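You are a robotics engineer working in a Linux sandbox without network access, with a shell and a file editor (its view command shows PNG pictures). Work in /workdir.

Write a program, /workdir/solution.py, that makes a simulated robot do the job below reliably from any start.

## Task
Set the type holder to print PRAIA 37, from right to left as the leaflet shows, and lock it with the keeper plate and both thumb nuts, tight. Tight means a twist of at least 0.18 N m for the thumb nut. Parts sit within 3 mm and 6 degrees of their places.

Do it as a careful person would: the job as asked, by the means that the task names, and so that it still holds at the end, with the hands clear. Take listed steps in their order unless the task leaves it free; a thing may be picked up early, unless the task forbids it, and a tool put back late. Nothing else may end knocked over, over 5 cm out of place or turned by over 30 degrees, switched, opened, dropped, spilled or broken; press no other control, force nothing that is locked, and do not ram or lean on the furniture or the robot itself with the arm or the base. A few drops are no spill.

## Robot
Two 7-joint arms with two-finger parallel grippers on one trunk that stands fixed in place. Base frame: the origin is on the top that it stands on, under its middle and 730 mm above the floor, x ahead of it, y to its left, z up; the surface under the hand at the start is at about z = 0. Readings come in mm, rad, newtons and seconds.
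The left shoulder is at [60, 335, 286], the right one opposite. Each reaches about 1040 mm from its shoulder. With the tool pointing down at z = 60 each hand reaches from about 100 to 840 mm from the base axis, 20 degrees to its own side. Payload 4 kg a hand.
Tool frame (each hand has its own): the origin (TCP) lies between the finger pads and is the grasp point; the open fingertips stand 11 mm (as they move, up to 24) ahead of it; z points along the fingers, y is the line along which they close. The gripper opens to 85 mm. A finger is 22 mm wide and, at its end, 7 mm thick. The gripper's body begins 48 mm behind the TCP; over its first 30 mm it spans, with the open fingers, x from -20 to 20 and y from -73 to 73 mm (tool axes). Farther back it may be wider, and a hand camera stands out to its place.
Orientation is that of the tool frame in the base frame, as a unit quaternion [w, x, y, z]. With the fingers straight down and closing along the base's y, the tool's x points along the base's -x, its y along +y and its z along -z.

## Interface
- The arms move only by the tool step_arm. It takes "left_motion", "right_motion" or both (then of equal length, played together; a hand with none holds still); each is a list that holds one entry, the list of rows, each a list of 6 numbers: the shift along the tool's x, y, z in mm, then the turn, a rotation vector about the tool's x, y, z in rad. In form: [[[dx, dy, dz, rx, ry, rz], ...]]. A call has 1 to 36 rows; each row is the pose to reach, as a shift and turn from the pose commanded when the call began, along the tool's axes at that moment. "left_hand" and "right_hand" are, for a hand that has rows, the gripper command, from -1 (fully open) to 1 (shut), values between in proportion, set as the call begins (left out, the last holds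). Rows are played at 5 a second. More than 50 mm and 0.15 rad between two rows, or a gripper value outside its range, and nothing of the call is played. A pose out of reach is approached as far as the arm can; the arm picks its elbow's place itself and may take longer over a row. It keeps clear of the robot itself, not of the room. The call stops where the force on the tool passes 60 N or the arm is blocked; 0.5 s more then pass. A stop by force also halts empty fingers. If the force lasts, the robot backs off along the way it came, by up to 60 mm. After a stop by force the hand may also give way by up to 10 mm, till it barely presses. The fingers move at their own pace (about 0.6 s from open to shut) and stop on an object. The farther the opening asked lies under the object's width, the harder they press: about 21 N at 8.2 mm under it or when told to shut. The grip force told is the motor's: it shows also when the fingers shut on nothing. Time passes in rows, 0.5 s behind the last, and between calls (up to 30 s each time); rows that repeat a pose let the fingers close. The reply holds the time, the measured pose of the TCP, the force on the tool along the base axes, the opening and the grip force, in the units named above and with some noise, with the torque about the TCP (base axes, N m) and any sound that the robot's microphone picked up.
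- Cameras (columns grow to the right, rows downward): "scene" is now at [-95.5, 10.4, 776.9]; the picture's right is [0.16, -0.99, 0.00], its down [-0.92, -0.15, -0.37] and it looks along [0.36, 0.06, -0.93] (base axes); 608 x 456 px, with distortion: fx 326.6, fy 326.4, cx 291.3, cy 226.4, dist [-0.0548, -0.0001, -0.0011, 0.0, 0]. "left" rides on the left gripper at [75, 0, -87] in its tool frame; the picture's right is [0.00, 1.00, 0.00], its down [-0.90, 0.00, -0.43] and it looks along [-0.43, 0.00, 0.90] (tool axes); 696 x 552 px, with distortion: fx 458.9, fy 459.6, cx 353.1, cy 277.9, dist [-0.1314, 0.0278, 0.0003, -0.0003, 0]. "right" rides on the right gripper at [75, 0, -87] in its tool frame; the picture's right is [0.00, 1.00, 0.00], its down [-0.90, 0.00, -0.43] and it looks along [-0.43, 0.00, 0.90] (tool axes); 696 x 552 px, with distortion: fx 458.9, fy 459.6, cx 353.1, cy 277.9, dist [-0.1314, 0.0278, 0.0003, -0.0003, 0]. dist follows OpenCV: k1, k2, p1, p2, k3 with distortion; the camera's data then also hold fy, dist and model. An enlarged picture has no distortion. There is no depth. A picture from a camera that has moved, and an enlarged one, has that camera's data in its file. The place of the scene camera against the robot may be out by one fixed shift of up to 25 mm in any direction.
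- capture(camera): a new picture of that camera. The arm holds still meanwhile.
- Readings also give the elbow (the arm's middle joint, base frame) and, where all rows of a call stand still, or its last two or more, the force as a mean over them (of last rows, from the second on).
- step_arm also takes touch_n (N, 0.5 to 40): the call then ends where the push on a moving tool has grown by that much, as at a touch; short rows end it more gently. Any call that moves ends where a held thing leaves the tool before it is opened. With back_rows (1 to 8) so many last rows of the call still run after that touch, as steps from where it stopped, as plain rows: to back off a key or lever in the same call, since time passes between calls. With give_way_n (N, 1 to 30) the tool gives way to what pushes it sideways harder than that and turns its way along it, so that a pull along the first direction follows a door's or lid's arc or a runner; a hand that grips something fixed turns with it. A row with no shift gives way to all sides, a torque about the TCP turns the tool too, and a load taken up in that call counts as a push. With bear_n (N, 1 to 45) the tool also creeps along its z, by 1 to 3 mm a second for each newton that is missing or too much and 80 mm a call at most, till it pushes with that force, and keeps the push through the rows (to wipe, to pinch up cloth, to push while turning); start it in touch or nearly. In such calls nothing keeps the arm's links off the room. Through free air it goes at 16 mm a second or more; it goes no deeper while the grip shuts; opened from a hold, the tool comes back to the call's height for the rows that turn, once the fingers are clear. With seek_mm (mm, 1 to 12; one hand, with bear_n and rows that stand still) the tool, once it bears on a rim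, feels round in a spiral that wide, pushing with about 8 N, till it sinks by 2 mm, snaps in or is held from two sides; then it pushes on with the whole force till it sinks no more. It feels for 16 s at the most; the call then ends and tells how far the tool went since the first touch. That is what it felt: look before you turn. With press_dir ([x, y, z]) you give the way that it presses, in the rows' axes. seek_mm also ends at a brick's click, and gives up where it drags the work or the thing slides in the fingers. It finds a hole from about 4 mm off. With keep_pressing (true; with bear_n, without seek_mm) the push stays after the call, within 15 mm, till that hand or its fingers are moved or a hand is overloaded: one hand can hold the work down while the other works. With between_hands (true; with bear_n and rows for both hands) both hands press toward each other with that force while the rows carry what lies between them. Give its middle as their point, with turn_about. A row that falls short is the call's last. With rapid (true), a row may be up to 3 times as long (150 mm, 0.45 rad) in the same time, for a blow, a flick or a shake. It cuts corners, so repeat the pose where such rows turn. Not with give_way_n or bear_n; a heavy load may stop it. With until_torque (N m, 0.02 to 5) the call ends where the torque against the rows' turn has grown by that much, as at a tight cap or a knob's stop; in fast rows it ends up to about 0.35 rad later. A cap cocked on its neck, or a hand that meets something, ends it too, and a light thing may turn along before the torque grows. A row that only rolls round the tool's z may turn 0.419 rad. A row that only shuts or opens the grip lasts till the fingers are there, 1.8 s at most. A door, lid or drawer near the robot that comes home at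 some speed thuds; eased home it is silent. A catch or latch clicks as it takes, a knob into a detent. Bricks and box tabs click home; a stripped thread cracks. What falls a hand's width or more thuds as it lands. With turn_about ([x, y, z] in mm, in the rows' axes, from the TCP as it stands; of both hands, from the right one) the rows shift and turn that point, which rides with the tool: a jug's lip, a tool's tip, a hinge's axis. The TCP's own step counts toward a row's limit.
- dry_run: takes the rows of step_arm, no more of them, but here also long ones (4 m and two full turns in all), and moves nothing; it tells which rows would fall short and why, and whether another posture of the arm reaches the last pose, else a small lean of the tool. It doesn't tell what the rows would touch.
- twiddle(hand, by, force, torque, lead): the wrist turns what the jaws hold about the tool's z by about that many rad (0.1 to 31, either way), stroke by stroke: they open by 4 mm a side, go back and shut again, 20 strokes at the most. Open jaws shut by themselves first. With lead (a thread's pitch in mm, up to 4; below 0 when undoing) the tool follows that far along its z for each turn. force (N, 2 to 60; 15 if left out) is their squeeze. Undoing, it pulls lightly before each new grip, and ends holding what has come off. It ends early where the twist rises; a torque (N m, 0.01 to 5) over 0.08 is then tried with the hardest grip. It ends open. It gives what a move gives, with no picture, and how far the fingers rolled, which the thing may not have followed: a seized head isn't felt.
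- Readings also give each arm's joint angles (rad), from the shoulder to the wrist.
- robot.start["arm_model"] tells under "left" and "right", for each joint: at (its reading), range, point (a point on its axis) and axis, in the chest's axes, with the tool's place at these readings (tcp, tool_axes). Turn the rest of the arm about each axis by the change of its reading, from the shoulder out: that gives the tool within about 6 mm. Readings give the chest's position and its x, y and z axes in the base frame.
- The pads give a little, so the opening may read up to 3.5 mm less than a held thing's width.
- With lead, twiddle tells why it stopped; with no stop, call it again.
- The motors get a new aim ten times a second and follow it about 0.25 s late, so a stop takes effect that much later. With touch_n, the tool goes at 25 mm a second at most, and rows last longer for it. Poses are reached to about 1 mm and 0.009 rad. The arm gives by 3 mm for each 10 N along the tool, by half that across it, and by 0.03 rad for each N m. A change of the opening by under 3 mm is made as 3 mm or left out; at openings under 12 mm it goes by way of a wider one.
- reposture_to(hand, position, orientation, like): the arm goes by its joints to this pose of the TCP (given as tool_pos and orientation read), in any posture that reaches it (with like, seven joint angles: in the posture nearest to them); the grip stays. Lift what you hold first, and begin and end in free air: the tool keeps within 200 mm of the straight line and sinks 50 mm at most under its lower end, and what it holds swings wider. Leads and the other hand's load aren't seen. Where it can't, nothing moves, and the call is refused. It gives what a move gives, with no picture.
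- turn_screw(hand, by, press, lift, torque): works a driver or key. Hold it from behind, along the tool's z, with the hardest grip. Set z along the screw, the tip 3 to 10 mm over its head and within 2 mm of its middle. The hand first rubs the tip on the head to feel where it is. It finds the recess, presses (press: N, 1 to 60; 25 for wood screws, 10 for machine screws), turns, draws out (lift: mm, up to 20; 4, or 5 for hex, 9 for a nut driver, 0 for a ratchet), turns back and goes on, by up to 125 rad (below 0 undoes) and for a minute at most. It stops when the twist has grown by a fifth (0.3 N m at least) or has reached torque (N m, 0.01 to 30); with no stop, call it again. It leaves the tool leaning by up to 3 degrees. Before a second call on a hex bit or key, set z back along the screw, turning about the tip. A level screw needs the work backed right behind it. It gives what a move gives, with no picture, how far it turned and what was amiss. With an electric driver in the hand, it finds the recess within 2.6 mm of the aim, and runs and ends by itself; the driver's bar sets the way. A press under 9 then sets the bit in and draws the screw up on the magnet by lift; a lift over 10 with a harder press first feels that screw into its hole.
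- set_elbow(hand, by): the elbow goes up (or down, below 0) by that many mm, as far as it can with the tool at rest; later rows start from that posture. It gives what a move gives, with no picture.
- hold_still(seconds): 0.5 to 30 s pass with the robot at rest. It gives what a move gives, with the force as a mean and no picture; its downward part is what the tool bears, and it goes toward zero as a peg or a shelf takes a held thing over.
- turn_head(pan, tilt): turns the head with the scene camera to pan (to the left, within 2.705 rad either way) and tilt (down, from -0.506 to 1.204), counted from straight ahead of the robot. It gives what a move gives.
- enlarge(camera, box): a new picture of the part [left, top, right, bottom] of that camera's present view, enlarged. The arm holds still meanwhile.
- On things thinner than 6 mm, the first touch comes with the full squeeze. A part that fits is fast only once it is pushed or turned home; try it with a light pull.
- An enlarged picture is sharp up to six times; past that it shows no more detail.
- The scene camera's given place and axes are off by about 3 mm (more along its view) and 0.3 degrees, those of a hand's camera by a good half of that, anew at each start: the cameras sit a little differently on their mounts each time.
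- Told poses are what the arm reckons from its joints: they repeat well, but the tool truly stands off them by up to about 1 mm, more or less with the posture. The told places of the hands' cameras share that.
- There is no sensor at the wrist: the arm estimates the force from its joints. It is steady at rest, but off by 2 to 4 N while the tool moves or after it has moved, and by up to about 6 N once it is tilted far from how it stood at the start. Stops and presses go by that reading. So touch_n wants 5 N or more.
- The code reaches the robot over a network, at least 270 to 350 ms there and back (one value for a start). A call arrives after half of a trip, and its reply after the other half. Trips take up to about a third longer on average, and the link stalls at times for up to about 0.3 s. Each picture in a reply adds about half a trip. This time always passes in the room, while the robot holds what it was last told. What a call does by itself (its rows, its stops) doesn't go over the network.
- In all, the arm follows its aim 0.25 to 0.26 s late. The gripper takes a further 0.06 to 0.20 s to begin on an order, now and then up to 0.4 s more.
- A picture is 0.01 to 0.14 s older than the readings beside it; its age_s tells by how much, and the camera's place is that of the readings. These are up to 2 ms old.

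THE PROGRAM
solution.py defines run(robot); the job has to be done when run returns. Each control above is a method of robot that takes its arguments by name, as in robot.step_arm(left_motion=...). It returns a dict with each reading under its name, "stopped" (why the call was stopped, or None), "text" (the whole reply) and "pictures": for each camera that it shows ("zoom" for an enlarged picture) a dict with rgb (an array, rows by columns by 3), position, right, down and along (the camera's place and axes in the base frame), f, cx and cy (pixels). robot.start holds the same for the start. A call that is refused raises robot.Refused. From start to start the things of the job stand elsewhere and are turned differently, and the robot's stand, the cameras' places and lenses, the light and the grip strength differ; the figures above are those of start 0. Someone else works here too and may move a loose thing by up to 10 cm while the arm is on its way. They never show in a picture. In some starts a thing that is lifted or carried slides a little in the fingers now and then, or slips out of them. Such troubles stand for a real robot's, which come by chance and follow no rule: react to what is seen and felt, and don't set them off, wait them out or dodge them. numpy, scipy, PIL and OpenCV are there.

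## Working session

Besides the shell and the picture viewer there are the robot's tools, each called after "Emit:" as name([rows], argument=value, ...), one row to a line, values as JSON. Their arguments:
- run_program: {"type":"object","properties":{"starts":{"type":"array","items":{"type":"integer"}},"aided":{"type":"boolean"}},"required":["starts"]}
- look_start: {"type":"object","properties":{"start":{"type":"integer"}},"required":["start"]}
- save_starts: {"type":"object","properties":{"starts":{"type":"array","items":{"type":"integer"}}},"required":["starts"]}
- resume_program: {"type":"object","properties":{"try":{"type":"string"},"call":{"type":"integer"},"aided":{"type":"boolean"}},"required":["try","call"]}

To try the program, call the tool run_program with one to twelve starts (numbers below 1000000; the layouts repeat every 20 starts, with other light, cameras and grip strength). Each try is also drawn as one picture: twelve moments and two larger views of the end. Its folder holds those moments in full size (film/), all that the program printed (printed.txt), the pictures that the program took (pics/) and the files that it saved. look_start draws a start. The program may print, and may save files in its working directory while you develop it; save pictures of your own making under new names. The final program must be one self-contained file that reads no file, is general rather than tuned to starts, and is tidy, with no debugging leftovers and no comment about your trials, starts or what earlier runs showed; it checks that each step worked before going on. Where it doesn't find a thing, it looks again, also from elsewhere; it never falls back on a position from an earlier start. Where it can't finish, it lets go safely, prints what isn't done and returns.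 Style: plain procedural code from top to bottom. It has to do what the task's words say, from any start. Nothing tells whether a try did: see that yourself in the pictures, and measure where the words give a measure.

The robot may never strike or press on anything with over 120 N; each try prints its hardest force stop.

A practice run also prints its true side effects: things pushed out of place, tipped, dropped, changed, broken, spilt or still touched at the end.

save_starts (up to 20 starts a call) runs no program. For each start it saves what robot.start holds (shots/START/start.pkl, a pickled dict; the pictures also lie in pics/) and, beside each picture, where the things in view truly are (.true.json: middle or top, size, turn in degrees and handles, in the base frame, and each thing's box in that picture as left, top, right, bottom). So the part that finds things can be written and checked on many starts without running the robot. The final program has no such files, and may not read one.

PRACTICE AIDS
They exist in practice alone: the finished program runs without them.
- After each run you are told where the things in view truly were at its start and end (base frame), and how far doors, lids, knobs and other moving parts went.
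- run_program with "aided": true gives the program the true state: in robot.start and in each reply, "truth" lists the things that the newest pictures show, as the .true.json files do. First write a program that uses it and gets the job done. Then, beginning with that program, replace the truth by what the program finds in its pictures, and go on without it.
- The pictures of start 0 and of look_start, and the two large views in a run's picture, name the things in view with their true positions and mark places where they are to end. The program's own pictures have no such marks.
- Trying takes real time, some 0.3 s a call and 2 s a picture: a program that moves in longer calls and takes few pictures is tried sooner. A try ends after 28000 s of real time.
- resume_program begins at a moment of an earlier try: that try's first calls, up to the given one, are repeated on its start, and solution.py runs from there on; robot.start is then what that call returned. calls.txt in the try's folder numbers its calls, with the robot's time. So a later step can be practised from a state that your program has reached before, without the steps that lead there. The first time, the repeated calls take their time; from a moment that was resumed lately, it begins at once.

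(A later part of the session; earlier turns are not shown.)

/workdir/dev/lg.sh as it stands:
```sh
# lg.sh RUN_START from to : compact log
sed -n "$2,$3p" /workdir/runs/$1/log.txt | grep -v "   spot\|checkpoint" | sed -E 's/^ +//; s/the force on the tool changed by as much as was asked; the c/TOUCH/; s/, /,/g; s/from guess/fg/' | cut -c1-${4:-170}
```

```bash
cd /workdir && bash dev/lg.sh 031_start233 281 353 190
```

```text
pick plate right cost 0.04 width 42.0 flaw 0.00 direct True polar [0.92,338.6,23.86,0.13,0.0,0.0] to [0.79,431.16,45.86,0.17,0.0,0.0]
> t490.3 r n6 [-1.0] at [263.5,-84.6,109.3] err [0.1,0.1,0.4] F [0.5,-1.6,0.3] o 85.1 g 0.0 j7 -0.208 e 622  
measure plate: plate score 0.91 share 1.00 [262.43 -60.24 -0.05 | 0.0 -0.1 88.48] fg [-0.59 1.45 -0.05 | 0.0 -0.1 -0.49]
> t495.1 r n8 [12,-0.2] at [262.1,-60.4,36.4] err [-0.3,-0.2,-0.4] F [0.6,0.2,0.2] o 51.3 g 0.1 j7 -0.428 e 581  
> t496.9 r n5 [8] at [262.3,-59.9,24.1] err [-0.1,0.3,0.2] F [1.3,0.2,2.6] o 51.3 g 0.1 j7 -0.478 e 575  
> t499.1 r n2 [1.0] at [262.5,-60.0,24.3] err [0.1,0.1,0.3] F [1.0,-0.1,1.8] o 42.2 g 40.7 j7 -0.473 e 575  
> t500.8 r n4 [] at [262.3,-60.1,54.6] err [-0.1,-0.0,0.6] F [0.1,-2.1,-1.0] o 42.2 g 40.8 j7 -0.379 e 593  
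> t502.9 r n6 [] at [317.9,11.4,88.1] err [-0.4,0.1,-0.2] F [-0.9,-2.2,-0.6] o 42.2 g 40.2 j7 -0.248 e 574  
measure holder: holder score 0.64 share 1.00 [364.27 -24.88 -0.07 | -0.1 0.0 -96.78] fg [0.23 -0.12 -0.07 | -0.1 0.0 -0.01]
> t505.6 r n5 [] at [364.6,-24.7,77.4] err [0.3,-0.0,-0.8] F [-0.2,-1.3,-0.5] o 42.2 g 40.4 j7 -0.126 e 567  
measure plate: plate score 0.76 share 0.96 [364.11 -25.28 53.58 | 0.1 0.2 82.98] fg [-0.13 0.45 0.20 | 0.2 0.1 -0.03]
in hand change [-0.13 0.45 0.20 | 0.2 0.1 -0.03] opening 42.2
holder share 0.96 [364.37 -24.89 0.04 | -0.0 0.0 -96.78]
> t507.9 r n4 [8] at [364.7,-24.4,73.0] err [-0.1,0.2,0.4] F [0.2,-2.3,-0.4] o 42.2 g 40.5 j7 -0.138 e 562  
part at [-0.25 -0.14 48.92 | 0.2 -0.1 -179.96] for [0.00 0.00 48.50 | 0.0 0.0 -180.00]
> t511.0 r n20 [7] at [364.9,-24.3,56.2] err [0.2,0.3,10.1] F [-1.0,-1.4,2.5] o 20.1 g 30.7 j7 -0.157 e 554 STOP the held thing left the tool; the commanded pose is now the  
part at [-0.40 0.02 32.12 | 0.2 -0.2 -179.96] for [0.00 0.00 22.00 | 0.0 0.0 -180.00]
> t514.1 r n11 [] at [365.0,-24.1,56.2] err [0.3,0.5,2.0] F [-1.9,-3.4,6.3] o 20.1 g 40.6 j7 -0.161 e 555  
part at [-0.54 0.17 32.12 | 0.1 -0.0 -179.96] for [0.00 0.00 30.12 | 0.0 0.0 -180.00]
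> t515.9 r n8 [7] at [365.1,-24.3,56.2] err [0.4,0.3,10.1] F [-1.1,-3.0,2.2] o 20.1 g 40.6 j7 -0.159 e 555 STOP TOUCH 
part at [-0.32 0.26 32.12 | 0.1 0.1 -179.96] for [0.00 0.00 22.00 | 0.0 0.0 -180.00]
> t519.5 r n14 [] at [365.0,-24.3,56.2] err [0.3,0.3,2.0] F [-0.7,-3.3,1.5] o 20.1 g 40.9 j7 -0.159 e 556  
part at [-0.34 0.19 32.12 | 0.1 -0.0 -179.96] for [0.00 0.00 30.12 | 0.0 0.0 -180.00]
> t521.3 r n8 [7] at [365.0,-24.3,56.2] err [0.3,0.3,10.1] F [-0.9,-3.7,1.9] o 20.1 g 40.4 j7 -0.157 e 556 STOP TOUCH 
part at [-0.34 0.19 32.12 | 0.1 -0.0 -179.96] for [0.00 0.00 22.00 | 0.0 0.0 -180.00]
> t526.2 r n20 [] at [365.1,-24.3,56.2] err [0.4,0.3,2.0] F [-1.8,-2.8,1.7] o 20.1 g 40.7 j7 -0.157 e 556  
part at [-0.29 0.30 32.12 | 0.1 0.2 -179.96] for [0.00 0.00 30.12 | 0.0 0.0 -180.00]
> t528.0 r n8 [7] at [365.1,-24.3,56.2] err [0.4,0.3,10.1] F [-2.0,-3.3,1.8] o 20.1 g 40.4 j7 -0.155 e 557 STOP TOUCH 
part at [-0.29 0.30 32.12 | 0.1 0.2 -179.96] for [0.00 0.00 22.00 | 0.0 0.0 -180.00]
put down at [263.89 -59.67 0.00 | 0.0 0.0 88.98]
> t529.8 r n5 [] at [364.5,-24.8,86.3] err [-0.2,-0.2,2.1] F [0.6,-2.3,-4.2] o 20.1 g 40.8 j7 -0.108 e 573  
> t533.4 r n9 [] at [264.1,-59.6,54.9] err [-0.1,-0.3,0.8] F [0.0,-2.0,-1.7] o 20.1 g 40.9 j7 -0.354 e 594  
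> t535.5 r n7 [8] at [263.9,-59.7,42.2] err [-0.3,-0.4,10.1] F [-0.5,-2.5,-1.6] o 20.1 g 41.0 j7 -0.4 e 589 STOP TOUCH 
> t537.0 r n3 [] at [264.2,-58.8,61.9] err [0.0,0.6,-0.5] F [0.2,-2.8,-2.9] o 20.1 g 40.8 j7 -0.339 e 600  
> t538.1 r n1 [] at [263.6,-59.5,54.0] err [-0.3,0.2,0.1] F [-0.2,-3.6,-2.0] o 20.1 g 41.1 j7 -0.349 e 594  
> t540.9 r n18 [7] at [264.0,-60.0,42.0] err [0.3,-0.4,19.3] F [-0.2,-1.3,-1.3] o 20.1 g 40.6 j7 -0.379 e 589 STOP TOUCH 
> t542.0 r n1 [] at [264.1,-59.9,42.3] err [0.4,-0.3,-0.4] F [-0.1,-1.3,-1.6] o 20.1 g 40.2 j7 -0.377 e 589  
> t543.6 r n2 [-0.2] at [264.2,-59.8,42.4] err [0.5,-0.2,-0.3] F [-0.3,-1.5,0.2] o 51.3 g 0.1 j7 -0.377 e 589  
> t546.5 r n9 [-0.2] at [263.4,-85.1,128.0] err [0.1,-0.5,0.3] F [0.4,-0.5,-0.4] o 51.3 g 0.1 j7 -0.126 e 635  
LOST
> t551.7 r n21 [] at [84.0,-698.7,260.5] err [-2.2,0.4,0.5] F [-0.3,-0.9,0.5] o 51.3 g 0.1 j7 0.166 e 682  
reposture_to t555.1 elbows [54.9,413.0,697.9] [52.0,-415.0,698.1] 
measure holder: holder score 0.75 share 0.96 [364.58 -24.56 0.05 | 0.1 -0.1 -96.30] fg [-0.35 0.28 0.05 | 0.1 -0.1 0.48]
measure plate: plate score 0.91 share 0.99 [268.14 -59.16 1.87 | 0.0 -0.0 -90.53] fg [-11.86 -59.16 1.87 | 0.0 -0.0 -90.53]
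pick plate left cost 0.56 width 42.0 flaw 0.00 direct True polar [-1.08,441.32,23.86,0.0,0.0,0.0] to [-0.86,467.43,45.86,0.32,0.0,0.0]
> t570.2 l n24 [-1.0] at [268.1,-32.6,101.9] err [-0.3,1.6,-7.0] F [0.6,0.6,0.9] o 85.1 g 0.1 j7 -0.086 e 611  
measure plate: plate score 0.89 share 0.99 [264.23 -58.79 7.28 | -0.0 -0.6 89.41] fg [0.34 3.91 7.28 | -0.0 -0.6 -0.06]
> t574.9 l n7 [12,-0.2] at [263.9,-57.8,41.2] err [-0.3,1.0,-2.9] F [-1.6,0.3,1.3] o 51.3 g 0.1 j7 -0.18 e 576  
> t576.8 l n5 [8] at [264.0,-58.8,29.5] err [-0.2,-0.0,-1.6] F [0.1,-0.6,0.9] o 51.3 g 0.1 j7 -0.199 e 570  
> t578.9 l n2 [1.0] at [264.9,-59.0,30.3] err [0.8,-0.2,-0.0] F [-1.0,0.3,0.1] o 42.2 g 40.5 j7 -0.197 e 571  
> t580.6 l n4 [] at [264.2,-58.5,60.0] err [0.1,0.3,-0.3] F [-0.9,0.5,-3.1] o 42.2 g 40.7 j7 -0.171 e 584  
> t582.5 l n5 [] at [312.0,-49.6,87.0] err [0.4,-0.5,-0.0] F [-1.8,0.1,-1.1] o 42.2 g 40.0 j7 0.079 e 585  
measure holder: holder score 0.62 share 1.00 [364.38 -24.13 -0.24 | -0.1 0.1 -96.49] fg [-0.41 -0.25 -0.24 | -0.1 0.1 -0.18]
> t585.1 l n5 [] at [364.8,-24.4,76.6] err [0.4,0.1,-0.2] F [-1.4,0.5,-1.6] o 42.2 g 40.3 j7 0.194 e 575  
measure plate: plate score 0.79 share 1.00 [364.30 -24.42 54.31 | -0.1 -0.2 83.56] fg [-0.21 0.13 0.80 | -0.0 -0.1 -0.02]
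in hand change [-0.21 0.13 0.80 | -0.0 -0.1 -0.02] opening 42.2
holder share 1.00 [364.55 -24.16 -0.18 | -0.0 0.1 -96.46]
> t587.5 l n5 [8] at [364.7,-24.4,70.1] err [0.0,-0.2,-0.4] F [-1.1,0.3,-0.1] o 42.2 g 41.0 j7 0.187 e 573  
part at [0.13 0.12 48.09 | -0.2 -0.1 -179.97] for [0.00 0.00 48.50 | 0.0 0.0 -180.00]
> t592.4 l n20 [7] at [364.6,-23.9,44.4] err [-0.0,0.3,0.4] F [-1.2,1.4,0.2] o 42.2 g 40.5 j7 0.159 e 560  
part at [-0.32 -0.01 22.38 | -0.2 -0.1 -179.97] for [0.00 0.00 22.00 | 0.0 0.0 -180.00]
> t594.0 l n2 [-0.2] at [364.7,-24.0,44.1] err [0.1,0.2,0.1] F [-0.9,0.9,0.0] o 51.3 g 0.0 j7 0.166 e 559  
> t596.8 l n9 [-0.2] at [367.4,0.9,129.0] err [-0.2,-0.2,0.1] F [-0.7,0.5,-1.8] o 51.3 g 0.0 j7 0.286 e 604  
measure plate: plate score 0.86 share 0.91 [364.37 -24.03 22.31 | 0.0 -0.1 83.54] fg [0.13 0.13 0.52 | -0.0 -0.0 0.01]
VERIFY [0.13 0.13 0.52 | -0.0 -0.0 0.01]
```

```bash
cd /workdir && n=$(grep -n "^pick plate" runs/031_start237/log.txt | head -1 | cut -d: -f1); bash dev/lg.sh 031_start237 $n $((n+32)) 190; grep -n "" runs/031_start233/calls.txt | sed -n '268,300p' | cut -d: -f2 | tr '\n' ';'; echo; awk '$2>352 && $2<388' runs/031_start237/calls.txt | tr '\n' ';'
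```

```text
pick plate right cost 0.49 width 42.0 flaw 0.00 direct True polar [1.08,501.92,23.86,0.03,0.0,0.0] to [0.95,551.64,45.86,0.16,0.0,0.0]
> t358.8 r n5 [-1.0] at [296.6,88.3,108.8] err [0.4,-0.2,-0.1] F [1.3,0.9,-1.0] o 85.0 g 0.1 j7 -0.141 e 555  
measure plate: plate score 0.91 share 1.00 [294.33 111.64 0.38 | 0.0 -0.0 -87.17] fg [1.79 -0.83 0.38 | 0.0 -0.0 0.22]
> t363.4 r n8 [12,-0.2] at [293.8,111.8,36.6] err [-0.5,0.2,-0.6] F [0.7,1.8,-2.0] o 51.1 g 0.1 j7 -0.194 e 509  
> t365.3 r n5 [8] at [294.5,111.2,24.1] err [0.2,-0.4,-0.1] F [0.0,0.7,-0.7] o 51.1 g 0.0 j7 -0.213 e 505  
> t367.3 r n2 [1.0] at [294.7,111.3,24.5] err [0.3,-0.1,0.3] F [-0.3,0.7,-0.3] o 42.0 g 36.0 j7 -0.215 e 505  
> t368.9 r n4 [] at [294.7,111.6,55.1] err [0.3,0.2,0.9] F [-0.6,0.7,-2.1] o 42.0 g 35.6 j7 -0.178 e 522  
> t370.9 r n5 [] at [327.8,147.4,87.4] err [-0.5,0.4,-0.7] F [-0.4,0.6,-2.1] o 42.0 g 35.1 j7 -0.058 e 513  
measure holder: holder score 0.65 share 0.98 [379.86 119.50 -0.29 | -0.0 -0.1 -87.43] fg [0.11 0.22 -0.29 | -0.0 -0.1 0.09]
> t373.6 r n5 [] at [380.4,119.1,77.7] err [0.5,-0.2,-0.1] F [-0.1,1.0,-1.0] o 5.9 g 3.1 j7 0.054 e 507 STOP the held thing left the tool; the commanded pose is now the  
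put down at [295.09 113.47 0.00 | 0.0 0.0 -87.39]
> t375.2 r n4 [] at [380.4,118.9,108.0] err [0.0,-0.2,0.3] F [-0.1,0.6,-1.5] o 0.0 g 29.2 j7 0.08 e 522  
LOST
> t382.7 r n29 [] at [86.8,-699.0,260.2] err [0.6,0.1,0.2] F [1.4,1.2,-1.2] o 0.0 g 28.7 j7 0.279 e 691  
reposture_to t385.5 elbows [52.0,415.1,697.9] [52.1,-415.2,698.0] 
measure holder: holder score 0.88 share 0.84 [379.53 120.30 0.01 | -0.1 -0.0 -87.72] fg [-0.81 -0.30 0.01 | -0.1 -0.0 -0.28]
measure plate: plate score 0.76 share 0.86 [391.44 123.52 6.70 | 0.2 0.2 -87.51] fg [111.44 123.52 6.70 | 0.2 0.2 -87.51]
> t401.1 l n31 [-1.0] at [371.2,117.6,124.6] err [0.7,-0.1,-0.4] F [0.8,2.1,-1.6] o 85.0 g 0.0 j7 1.682 e 624  
> t405.8 l n16 [-1.0] at [385.1,111.0,125.3] err [-0.0,0.5,0.3] F [-0.9,1.8,-1.1] o 85.0 g 0.0 j7 0.183 e 658  
> t410.5 l n16 [-1.0] at [387.4,126.5,125.3] err [0.1,-0.1,0.3] F [1.4,-0.3,-1.0] o 85.0 g 0.1 j7 -1.358 e 668  
outline plate quality 0.63 middle [380.2 120.7  26.3] tilt 0 z [-0. -0.  1.] x [-0.04  1.    0.  ] low 22.0
> t420.1 l n21 [-1.0] at [325.2,-232.5,124.5] err [-0.3,-0.5,-0.5] F [0.8,1.0,-1.0] o 85.0 g 0.0 j7 0.241 e 529  
> t426.0 l n20 [-1.0] at [393.4,-202.0,124.5] err [0.1,0.8,-0.5] F [-0.9,0.5,-1.5] o 85.0 g 0.0 j7 -1.37 e 540  
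> t429.9 l n10 [-1.0] at [333.3,-215.6,124.7] err [0.2,-0.6,-0.3] F [0.8,1.0,0.5] o 85.0 g 0.1 j7 -1.911 e 558  
outline plate quality 0.18 middle [ 330.6 -220.1    8.5] tilt 5 z [ 0.08 -0.03  1.  ] x [-0.01  1.    0.03] low 0.1
> t441.4 l n30 [] at [84.7,698.5,258.6] err [-1.5,-0.6,-1.4] F [1.4,1.8,0.1] o 85.0 g 0.0 j7 0.689 e 695  
reposture_to t444.6 elbows [53.9,413.9,698.0] [52.0,-415.2,698.0] 
> t452.4 r n32 [-1.0] at [449.4,-357.1,125.9] err [0.2,-0.6,0.9] F [0.1,0.2,-1.4] o 85.0 g 0.0 j7 2.197 e 613  
268 490.3 s step_arm;269 490.6 s capture;270 495.1 s step_arm;271 496.9 s step_arm;272 499.1 s step_arm;273 500.8 s step_arm;274 502.9 s step_arm;275 503.3 s capture;276 505.6 s step_arm;277 505.9 s capture;278 507.9 s step_arm;279 511.0 s step_arm;280 514.1 s step_arm;281 515.9 s step_arm;282 519.5 s step_arm;283 521.3 s step_arm;284 526.2 s step_arm;285 528.0 s step_arm;286 529.8 s step_arm;287 530.7 s dry_run;288 533.4 s step_arm;289 535.5 s step_arm;290 537.0 s step_arm;291 538.1 s step_arm;292 540.9 s step_arm;293 542.0 s step_arm;294 543.6 s step_arm;295 546.5 s step_arm;296 551.7 s step_arm;297 555.1 s reposture_to;298 556.4 s turn_head;299 556.9 s capture;300 558.5 s enlarge;
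201 352.5 s step_arm;202 354.6 s step_arm;203 354.9 s capture;204 355.4 s enlarge;205 356.5 s dry_run;206 356.8 s dry_run;207 358.8 s step_arm;208 359.2 s capture;209 363.4 s step_arm;210 365.3 s step_arm;211 367.3 s step_arm;212 368.9 s step_arm;213 370.9 s step_arm;214 371.2 s capture;215 373.6 s step_arm;216 375.2 s step_arm;217 375.9 s dry_run;218 382.7 s step_arm;219 385.5 s reposture_to;220 386.8 s turn_head;221 387.1 s capture;
```

```bash
cd /workdir && cat dev/x3.py; echo ------; cat dev/x6.py | head -30; ls dev; grep -n "restore\|checkpoint\|sabotage\|summary\|log_views" dev/src/[1-7]*.py; grep -h VERIFY runs/02[79]_*/log.txt runs/031_*/log.txt | python3 -c "
import sys,re,numpy as np
A=[[float(x) for x in re.findall(r'-?\d+\.\d+',l)] for l in sys.stdin]
print(len(A),sum(len(a)!=6 for a in A)); A=np.array([a for a in A if len(a)==6])
print(np.percentile(A,[0,1,10,50,90,99,100],axis=0).round(2))"
```

```text
def tr(w,name):
    r=w['robot'].capture(camera='scene')
    key={'nut':'thumb nut','plate':'keeper plate','3':'three','7':'seven'}.get(name,f'letter {name.lower()} ')
    return [(t['centre'],t['yaw'],t['tilt']) for t in (r['truth']['things'] if isinstance(r['truth'],dict) else r['truth']) if key in t['name']]
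def set_part(w,plan,step):
    if w['dropped']:
        put_down(w,{**plan,'place':None}); return True
    w['dropped']=True
    hand,th,rng=plan['hand'],plan['thing'],w['rng']; H=w['holder']['pose']
    n=th['name']
    if n=='plate': goal=H@frame(rng.uniform(-20,20),np.sign((inv(H)@th['pose'])[1,3])*rng.uniform(35,62),48,rng.uniform(-.15,.15))@frame(yaw=yaw_of(plan['place']))
    else:
        s=rng.choice([0.3,0.6,0.75,1.0]); goal=th['pose'].copy(); goal[:3,3]=(1-s)*goal[:3,3]+s*(H@frame(rng.uniform(-50,50)))[:3,3]; goal[2,3]=30+22*s
    tool=goal@inv(th['in_hand'])
    if n!='plate': tool=tool@frame(z=18)@rigid(ANY,(0,rng.uniform(0.3,0.75)*(1.3 if n=='nut' else 1),0))@frame(z=-18)
    if strain(hand,tool)>3: tool=goal@inv(th['in_hand'])
    if strain(hand,tool)<3: travel(w,hand,tool)
    set_jaws(w,hand,60); rise(w,hand,40); set_jaws(w,hand,0)
    log('DROPPED',n,show(goal),round(lean_of(tool),2))
    return False
_stock=take_stock
def take_stock(w,hp):
    for h in SIDES: park(w,h)
    if w.get('cur'): log('TRUTH',w['cur'],tr(w,w['cur']))
    return _stock(w,hp)
def run(robot):
    w = {"robot": robot, "now": dict(robot.start), "holder": {"name": "holder", "pose": frame(), "state": "set"},
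         "things": [], "clutter": robot_points(), "failures": [], "doubted": [], "traces": [], "mapped": False,
         "working": set(SIDES), "calibrated": set(), "mounts": {hand: [] for hand in SIDES},
         "correction": {camera: np.eye(4) for camera in ("scene", *SIDES)}}
    w["aim"] = {hand: tool_pose(w, hand) for hand in SIDES}
    w['rng']=rng=np.random.default_rng(int(abs(robot.start['left_tool_pos'][0])*10+robot.start['pictures']['scene']['f']*10))
    steps={s['name']:s for s in list_steps()}
    global HEAD_POSES; HEAD_POSES=HEAD_POSES[:1]
    names=['nut','plate',*rng.choice(list('PRI37'),2,replace=False)]; rng.shuffle(names); out=[]
    for n in map(str,names):
        w['dropped']=False; w['cur']=n
        ok=install(w,steps[n]); out.append((n,ok)); log('RESULT',n,ok)
        if not ok: break
    print(out)
    for hand in SIDES: park(w, hand)
------

_tighten=tighten
COUNT=[0]
def tighten(w,plan,seat,height):
    COUNT[0]+=1
    if COUNT[0]==1:
        spin(w,plan,15,RUNNING_TWIST); return False
    if COUNT[0]==3:
        return False
    return _tighten(w,plan,seat,height)
a.png
b.png
base.py
build.sh
bundle.py
cases.py
col.py
ed.py
edge.py
ev.sh
final_030.py
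lg.sh
m0.png
m1.png
m2.png
m3.png
m4.png
map_0.png
mont.py
ortho.py
resume.sh
scale.py
sheet.py
src
src_v1
t1.py
t10.py
t11.py
t12.py
t13.py
t14.py
t15.py
t16.py
t17.py
t18.py
t19.py
t2.py
t20.py
t3.py
t4.py
t5.py
t6.py
t7.py
t8.py
t9.py
tab.py
vt.py
x1.py
x2.py
x3.py
x5.py
x6.py
dev/src/5_fallen.py:117:            log_views(w, name, spot, pics)  #DBG
dev/src/7_job.py:221:    sabotage(w, plan)  #DBG
dev/src/7_job.py:234:        checkpoint(w)  #DBG
dev/src/7_job.py:259:    w = restore(w)  #DBG
dev/src/7_job.py:268:    summary(w)  #DBG
247 0
[[-1.55 -0.64 -0.07 -0.2  -0.3  -0.86]
 [-1.51 -0.54 -0.01 -0.1  -0.2  -0.37]
 [-0.91 -0.32  0.13 -0.1  -0.1  -0.17]
 [-0.08  0.05  0.38  0.    0.    0.02]
 [ 0.17  0.36  0.61  0.1   0.1   0.19]
 [ 0.42  0.6   0.83  0.1   0.3   0.34]
 [ 0.59  0.66  1.13  0.2   0.3   0.39]]
```

```bash
cd /workdir && bash dev/lg.sh 031_start227 1 75 150 | grep -v "^> t\|^reposture" | cut -c1-150 | head -50
```

```text
measure holder: holder score 0.85 share 0.96 [261.51 -46.57 7.86 | 0.1 0.1 -84.12] fg [0.20 -5.54 7.86 | 0.1 0.1 -0.12]
measure plate: plate score 0.95 share 1.00 [168.11 -75.49 -0.21 | 0.0 -0.0 82.44] fg [-111.89 -75.49 -0.21 | 0.0 -0.0 82.44]
measure holder: holder score 0.97 share 0.98 [253.69 -53.50 1.23 | -0.1 -0.0 -84.25] fg [6.09 -8.49 1.23 | -0.1 -0.0 -0.13]
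measure holder: holder score 0.83 share 0.95 [255.84 -50.66 1.49 | -0.0 0.1 -84.28] fg [3.49 -6.06 1.49 | -0.0 0.1 -0.16]
measure holder: holder score 0.77 share 0.99 [257.58 -53.69 1.72 | -0.0 0.0 -84.32] fg [6.67 -4.64 1.72 | -0.0 0.0 -0.20]
calibrated right: [0.4564,1.215,2.2134,0.0001,0.0002,0.0008,255.7,-52.8567,-1.4717] worst 0.39
pick P right cost 2.70 width 20.0 flaw 0.00 direct True polar [1.45,261.91,35.33,-2.61,0.0,0.0] to [0.84,301.12,49.33,0.33,0.0,0.0]
measure P: L score 0.56 share 0.00 [91.33 -70.01 -0.00 | -0.0 0.0 141.93] fg [0.01 0.05 -0.00 | -0.0 0.0 -0.15]
measure holder: holder score 0.84 share 1.00 [255.67 -52.88 0.08 | 0.0 0.1 -84.14] fg [0.02 -0.03 0.08 | 0.0 0.1 0.18]
measure plate: plate score 0.95 share 1.00 [162.30 -81.79 -0.19 | 0.0 -0.0 82.43] fg [-117.70 -81.79 -0.19 | 0.0 -0.0 82.43]
measure holder: holder score 0.96 share 0.94 [256.48 -55.13 -1.30 | -0.2 -0.2 -84.12] fg [2.32 0.57 -1.30 | -0.2 -0.2 0.02]
measure holder: holder score 0.85 share 0.93 [256.29 -51.64 -1.28 | 0.0 0.1 -84.14] fg [-1.17 0.74 -1.28 | 0.0 0.1 -0.00]
measure holder: holder score 0.82 share 0.99 [253.12 -52.56 -1.27 | -0.2 0.0 -84.13] fg [-0.58 -2.50 -1.27 | -0.2 0.0 0.01]
calibrated left: [0.9636,-0.4384,-1.7207,0.0015,0.0023,0.0009,255.1865,-53.2483,-1.4681] worst 0.37
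outline P quality 0.48 middle [ 237.  -375.9   19.4] tilt 82 z [0.77 0.62 0.14] x [ 0.12  0.08 -0.99] low 9.9
measure holder: holder score 0.84 share 0.98 [255.67 -52.84 0.11 | 0.0 0.1 -84.15] fg [-0.35 0.52 0.11 | 0.0 0.1 -0.03]
measure plate: plate score 0.95 share 1.00 [162.29 -81.77 -0.12 | 0.0 -0.0 82.44] fg [-117.71 -81.77 -0.12 | 0.0 -0.0 82.44]
```

```bash
cd /workdir && cp -r dev/src dev/src_v2 && cat dev/ed.py dev/resume.sh && sed -n '/^def look_round/,$p' dev/src/5_fallen.py && sed -n '/^def let_go/,$p' dev/src/6_grasp.py && sed -n '/^def in_place/,/^def set_slug/p;/^def carry_out/,$p' dev/src/7_job.py
```

```text
def sub(f,a,b):
    import glob
    p=glob.glob(f'/workdir/dev/src/{f}*.py')[0]; s=open(p).read()
    assert s.count(a)==1,(f,a,s.count(a))
    open(p,'w').write(s.replace(a,b))
def redef(f,name,new):
    import glob,re
    p=glob.glob(f'/workdir/dev/src/{f}*.py')[0]; s=open(p).read()
    a=s.index(f'def {name}(')
    m=re.search(r'\n\n\n(?=\S)',s[a:])
    b=a+m.end() if m else len(s)
    open(p,'w').write(s[:a]+(new.strip('\n')+'\n\n\n' if new else '')+s[b:])
# usage: resume.sh RUN CLOCK
cd /workdir; bash dev/build.sh
python3 - "$@" <<'P'
import sys,base64
r,t=sys.argv[1:3]
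open('solution.py','a').write('\nRESUME=%r\n'%base64.b64encode(open(f'runs/{r}/ck_{t}.pkl','rb').read()))
P
grep " $2 s" runs/$1/calls.txt
def look_round(w, name, spot):
    """Look at a spot from several sides with a hand camera; gives the part's pose if it lies near it."""
    tours = {hand: vantage_points(hand, spot, obstacles(w)) for hand in SIDES}
    for hand in sorted(SIDES, key=lambda h: (len(tours[h]), h in w["calibrated"], h in w["working"]), reverse=True):
        if len(tours[hand]) > 1 and (hand in w["calibrated"] or calibrate(w, hand)):
            pics = [capture(w, hand) for tool in tours[hand] if travel(w, hand, tool, 85)]
            log_views(w, name, spot, pics)  #DBG
            if len(pics) > 1:
                return locate(w, pics, name, spot)
    return None


def missing(w):
    """The parts of the job that aren't on the map."""
    wanted = Counter(step["name"] for step in list_steps())
    return list((wanted - Counter(thing["name"] for thing in w["things"])).elements())


def likely_places(w, name, spots):
    """Where to seek a part: where it was last, where something unknown was seen, and then all over."""
    known = [thing["pose"] for thing in w["things"] if thing["name"] == name]
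    last = next((trace["pose"][:3, 3] for trace in w["traces"] if trace["name"] == name
                 and all(apart(trace["pose"], pose) > 10 for pose in known)), BEHIND_TRUNK)
    everywhere = fill([((BEHIND_TRUNK[0], -400, 0), (435, 400, 0))], 100)
    places = [last]
    for group in (spots, [BEHIND_TRUNK], everywhere):
        for place in sorted(group, key=lambda place: norm(place - last)):
            if all(norm((place - other)[:2]) > 35 for other in places):
                places.append(place)
    return places


def take_stock(w, effort):
    """Map the table anew and seek what is missing from close by, the more widely the greater the effort."""
    w["traces"][:0] = [thing for thing in w["things"] if thing["state"] != "set"]
    spots = survey(w, HEAD_POSES[effort])
    if spots is None:
        return False
    studs = [w["holder"]["pose"] @ frame(x) for x in (STUD_X, -STUD_X)]
    for name in missing(w):
        for place in likely_places(w, name, spots)[:4 * 3 ** effort]:
            pose = look_round(w, name, place)
            if pose is not None:
                screwed_on = name == "nut" and min(apart(pose, stud) for stud in studs) < 3
                w["things"].append({"name": name, "pose": pose, "state": "on stud" if screwed_on else "loose"})
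                map_clutter(w, w["head_view"])
                break
    return True


def let_go(w, plan, state):
    """Open the fingers and draw back to where the part can be looked at."""
    hand, thing = plan["hand"], plan["thing"]
    thing.update(state=state, pose=tool_pose(w, hand) @ thing["in_hand"])
    set_jaws(w, hand, plan["opening"])
    tool = w["aim"][hand]
    move(w, hand, [frame(z=30) @ tool, viewpoint(thing["name"], tool)], 15, plan["opening"])


def put_down(w, plan):
    """Lay the held part on the plan's spot, or else back where it was; where it has been lost, note that."""
    hand, thing = plan["hand"], plan["thing"]
    tool = plan["spot"] @ inv(thing["in_hand"])
    log(f"put down at {show(plan['spot'])}")  #DBG
    if plan["place"] is not None:
        rise(w, hand, 30)
    if thing["state"] == "held" and holding(w, plan):
        arrived = travel(w, hand, frame(z=30) @ tool) and move(w, hand, [frame(z=8) @ tool], 5, touch_n=8)
        if holding(w, plan) and not arrived:
            rise(w, hand, 20)
            travel(w, hand, frame(z=30) @ plan["tool"])
        if holding(w, plan):
            lowest = apply(w["aim"][hand] @ thing["in_hand"], points_of(thing["name"]))[:, 2].min()
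            move(w, hand, [frame(z=-lowest - 1.5) @ w["aim"][hand]], 2, free=False, touch_n=7)
            move(w, hand, [frame(z=0.7) @ w["aim"][hand]], 2, free=False)
            kept = holding(w, plan)
            let_go(w, plan, "loose")
            if max(lean_of(tool), lean_of(plan["tool"])) > LEANING:
                park(w, hand)
            if arrived and kept and stands_on_table(plan["spot"]):
                thing["pose"] = plan["spot"]
                return
    log("LOST")  #DBG
    if thing["state"] == "held":
        thing["pose"] = tool_pose(w, hand) @ thing["in_hand"]
    thing["state"] = "loose"
    w["mapped"] = False


def in_place(pose, place):
    error = inv(place) @ pose
    log(f"   VERIFY {show(error)}")  #DBG
    return norm(error[:2, 3]) < 2.2 and abs(error[2, 3]) < 1.5 and norm(rotvec_of(error)) < 0.06


def verify(w, plan, holder):
    """Look whether the part that was let go sits in its place."""
    thing = plan["thing"]
    thing["pose"] = holder @ plan["place"]
    pose = look_at(w, plan["hand"], thing, 5, SMALL_TURNS)
    thing["pose"] = w["holder"]["pose"] @ plan["place"]
    return pose is not None and in_place(pose, holder @ plan["place"])


def set_slug(w, plan, slack):
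def carry_out(w, plan, step):
    """Pick a part up and set it, or put it down where the plan says; true if it is then in its place."""
    if not pick(w, plan):
        return False
    sabotage(w, plan)  #DBG
    if plan["place"] is not None:
        if set_part(w, plan, step):
            return True
        w["failures"].append((plan["hand"], plan["end"], 0.5))
    put_down(w, plan)
    return False


def install(w, step):
    """Get one part into its place, looking again and trying again where something goes amiss."""
    fruitless = 0
    for _ in range(ATTEMPTS):
        checkpoint(w)  #DBG
        if not w["mapped"]:
            w["mapped"] = take_stock(w, max(fruitless - 1, 0))
        on_stud = [thing for thing in w["things"] if thing["state"] == "on stud" and step["name"] == "nut"]
        plan = choose_plan(w, step) if w["mapped"] and not on_stud else None
        if on_stud:
            if finish_nut(w, on_stud[0], step):
                return True
        elif plan is None:
            fruitless, w["mapped"] = fruitless + 1, False
            if fruitless > len(HEAD_POSES):
                break
        elif plan["hand"] not in w["calibrated"]:
            w["mapped"] = calibrate(w, plan["hand"])
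        elif carry_out(w, plan, step):
            return True
    return False


def run(robot):
    w = {"robot": robot, "now": dict(robot.start), "holder": {"name": "holder", "pose": frame(), "state": "set"},
         "things": [], "clutter": np.empty((0, 3)), "failures": [], "doubted": [], "traces": [], "mapped": False,
         "working": set(SIDES), "calibrated": set(), "mounts": {hand: [] for hand in SIDES},
         "correction": {camera: np.eye(4) for camera in ("scene", *SIDES)}}
    w["aim"] = {hand: tool_pose(w, hand) for hand in SIDES}
    w = restore(w)  #DBG
    steps = list_steps()
    steps = steps[max(sum(thing["state"] == "set" for thing in w["things"]) - 1, 0):]  #DBG
    while steps and install(w, steps[0]):
        steps = steps[1:]
    for hand in SIDES:
        park(w, hand)
    if steps:
        print("Not done. Still to be set:", ", ".join(step["name"] for step in steps))
    summary(w)  #DBG
```

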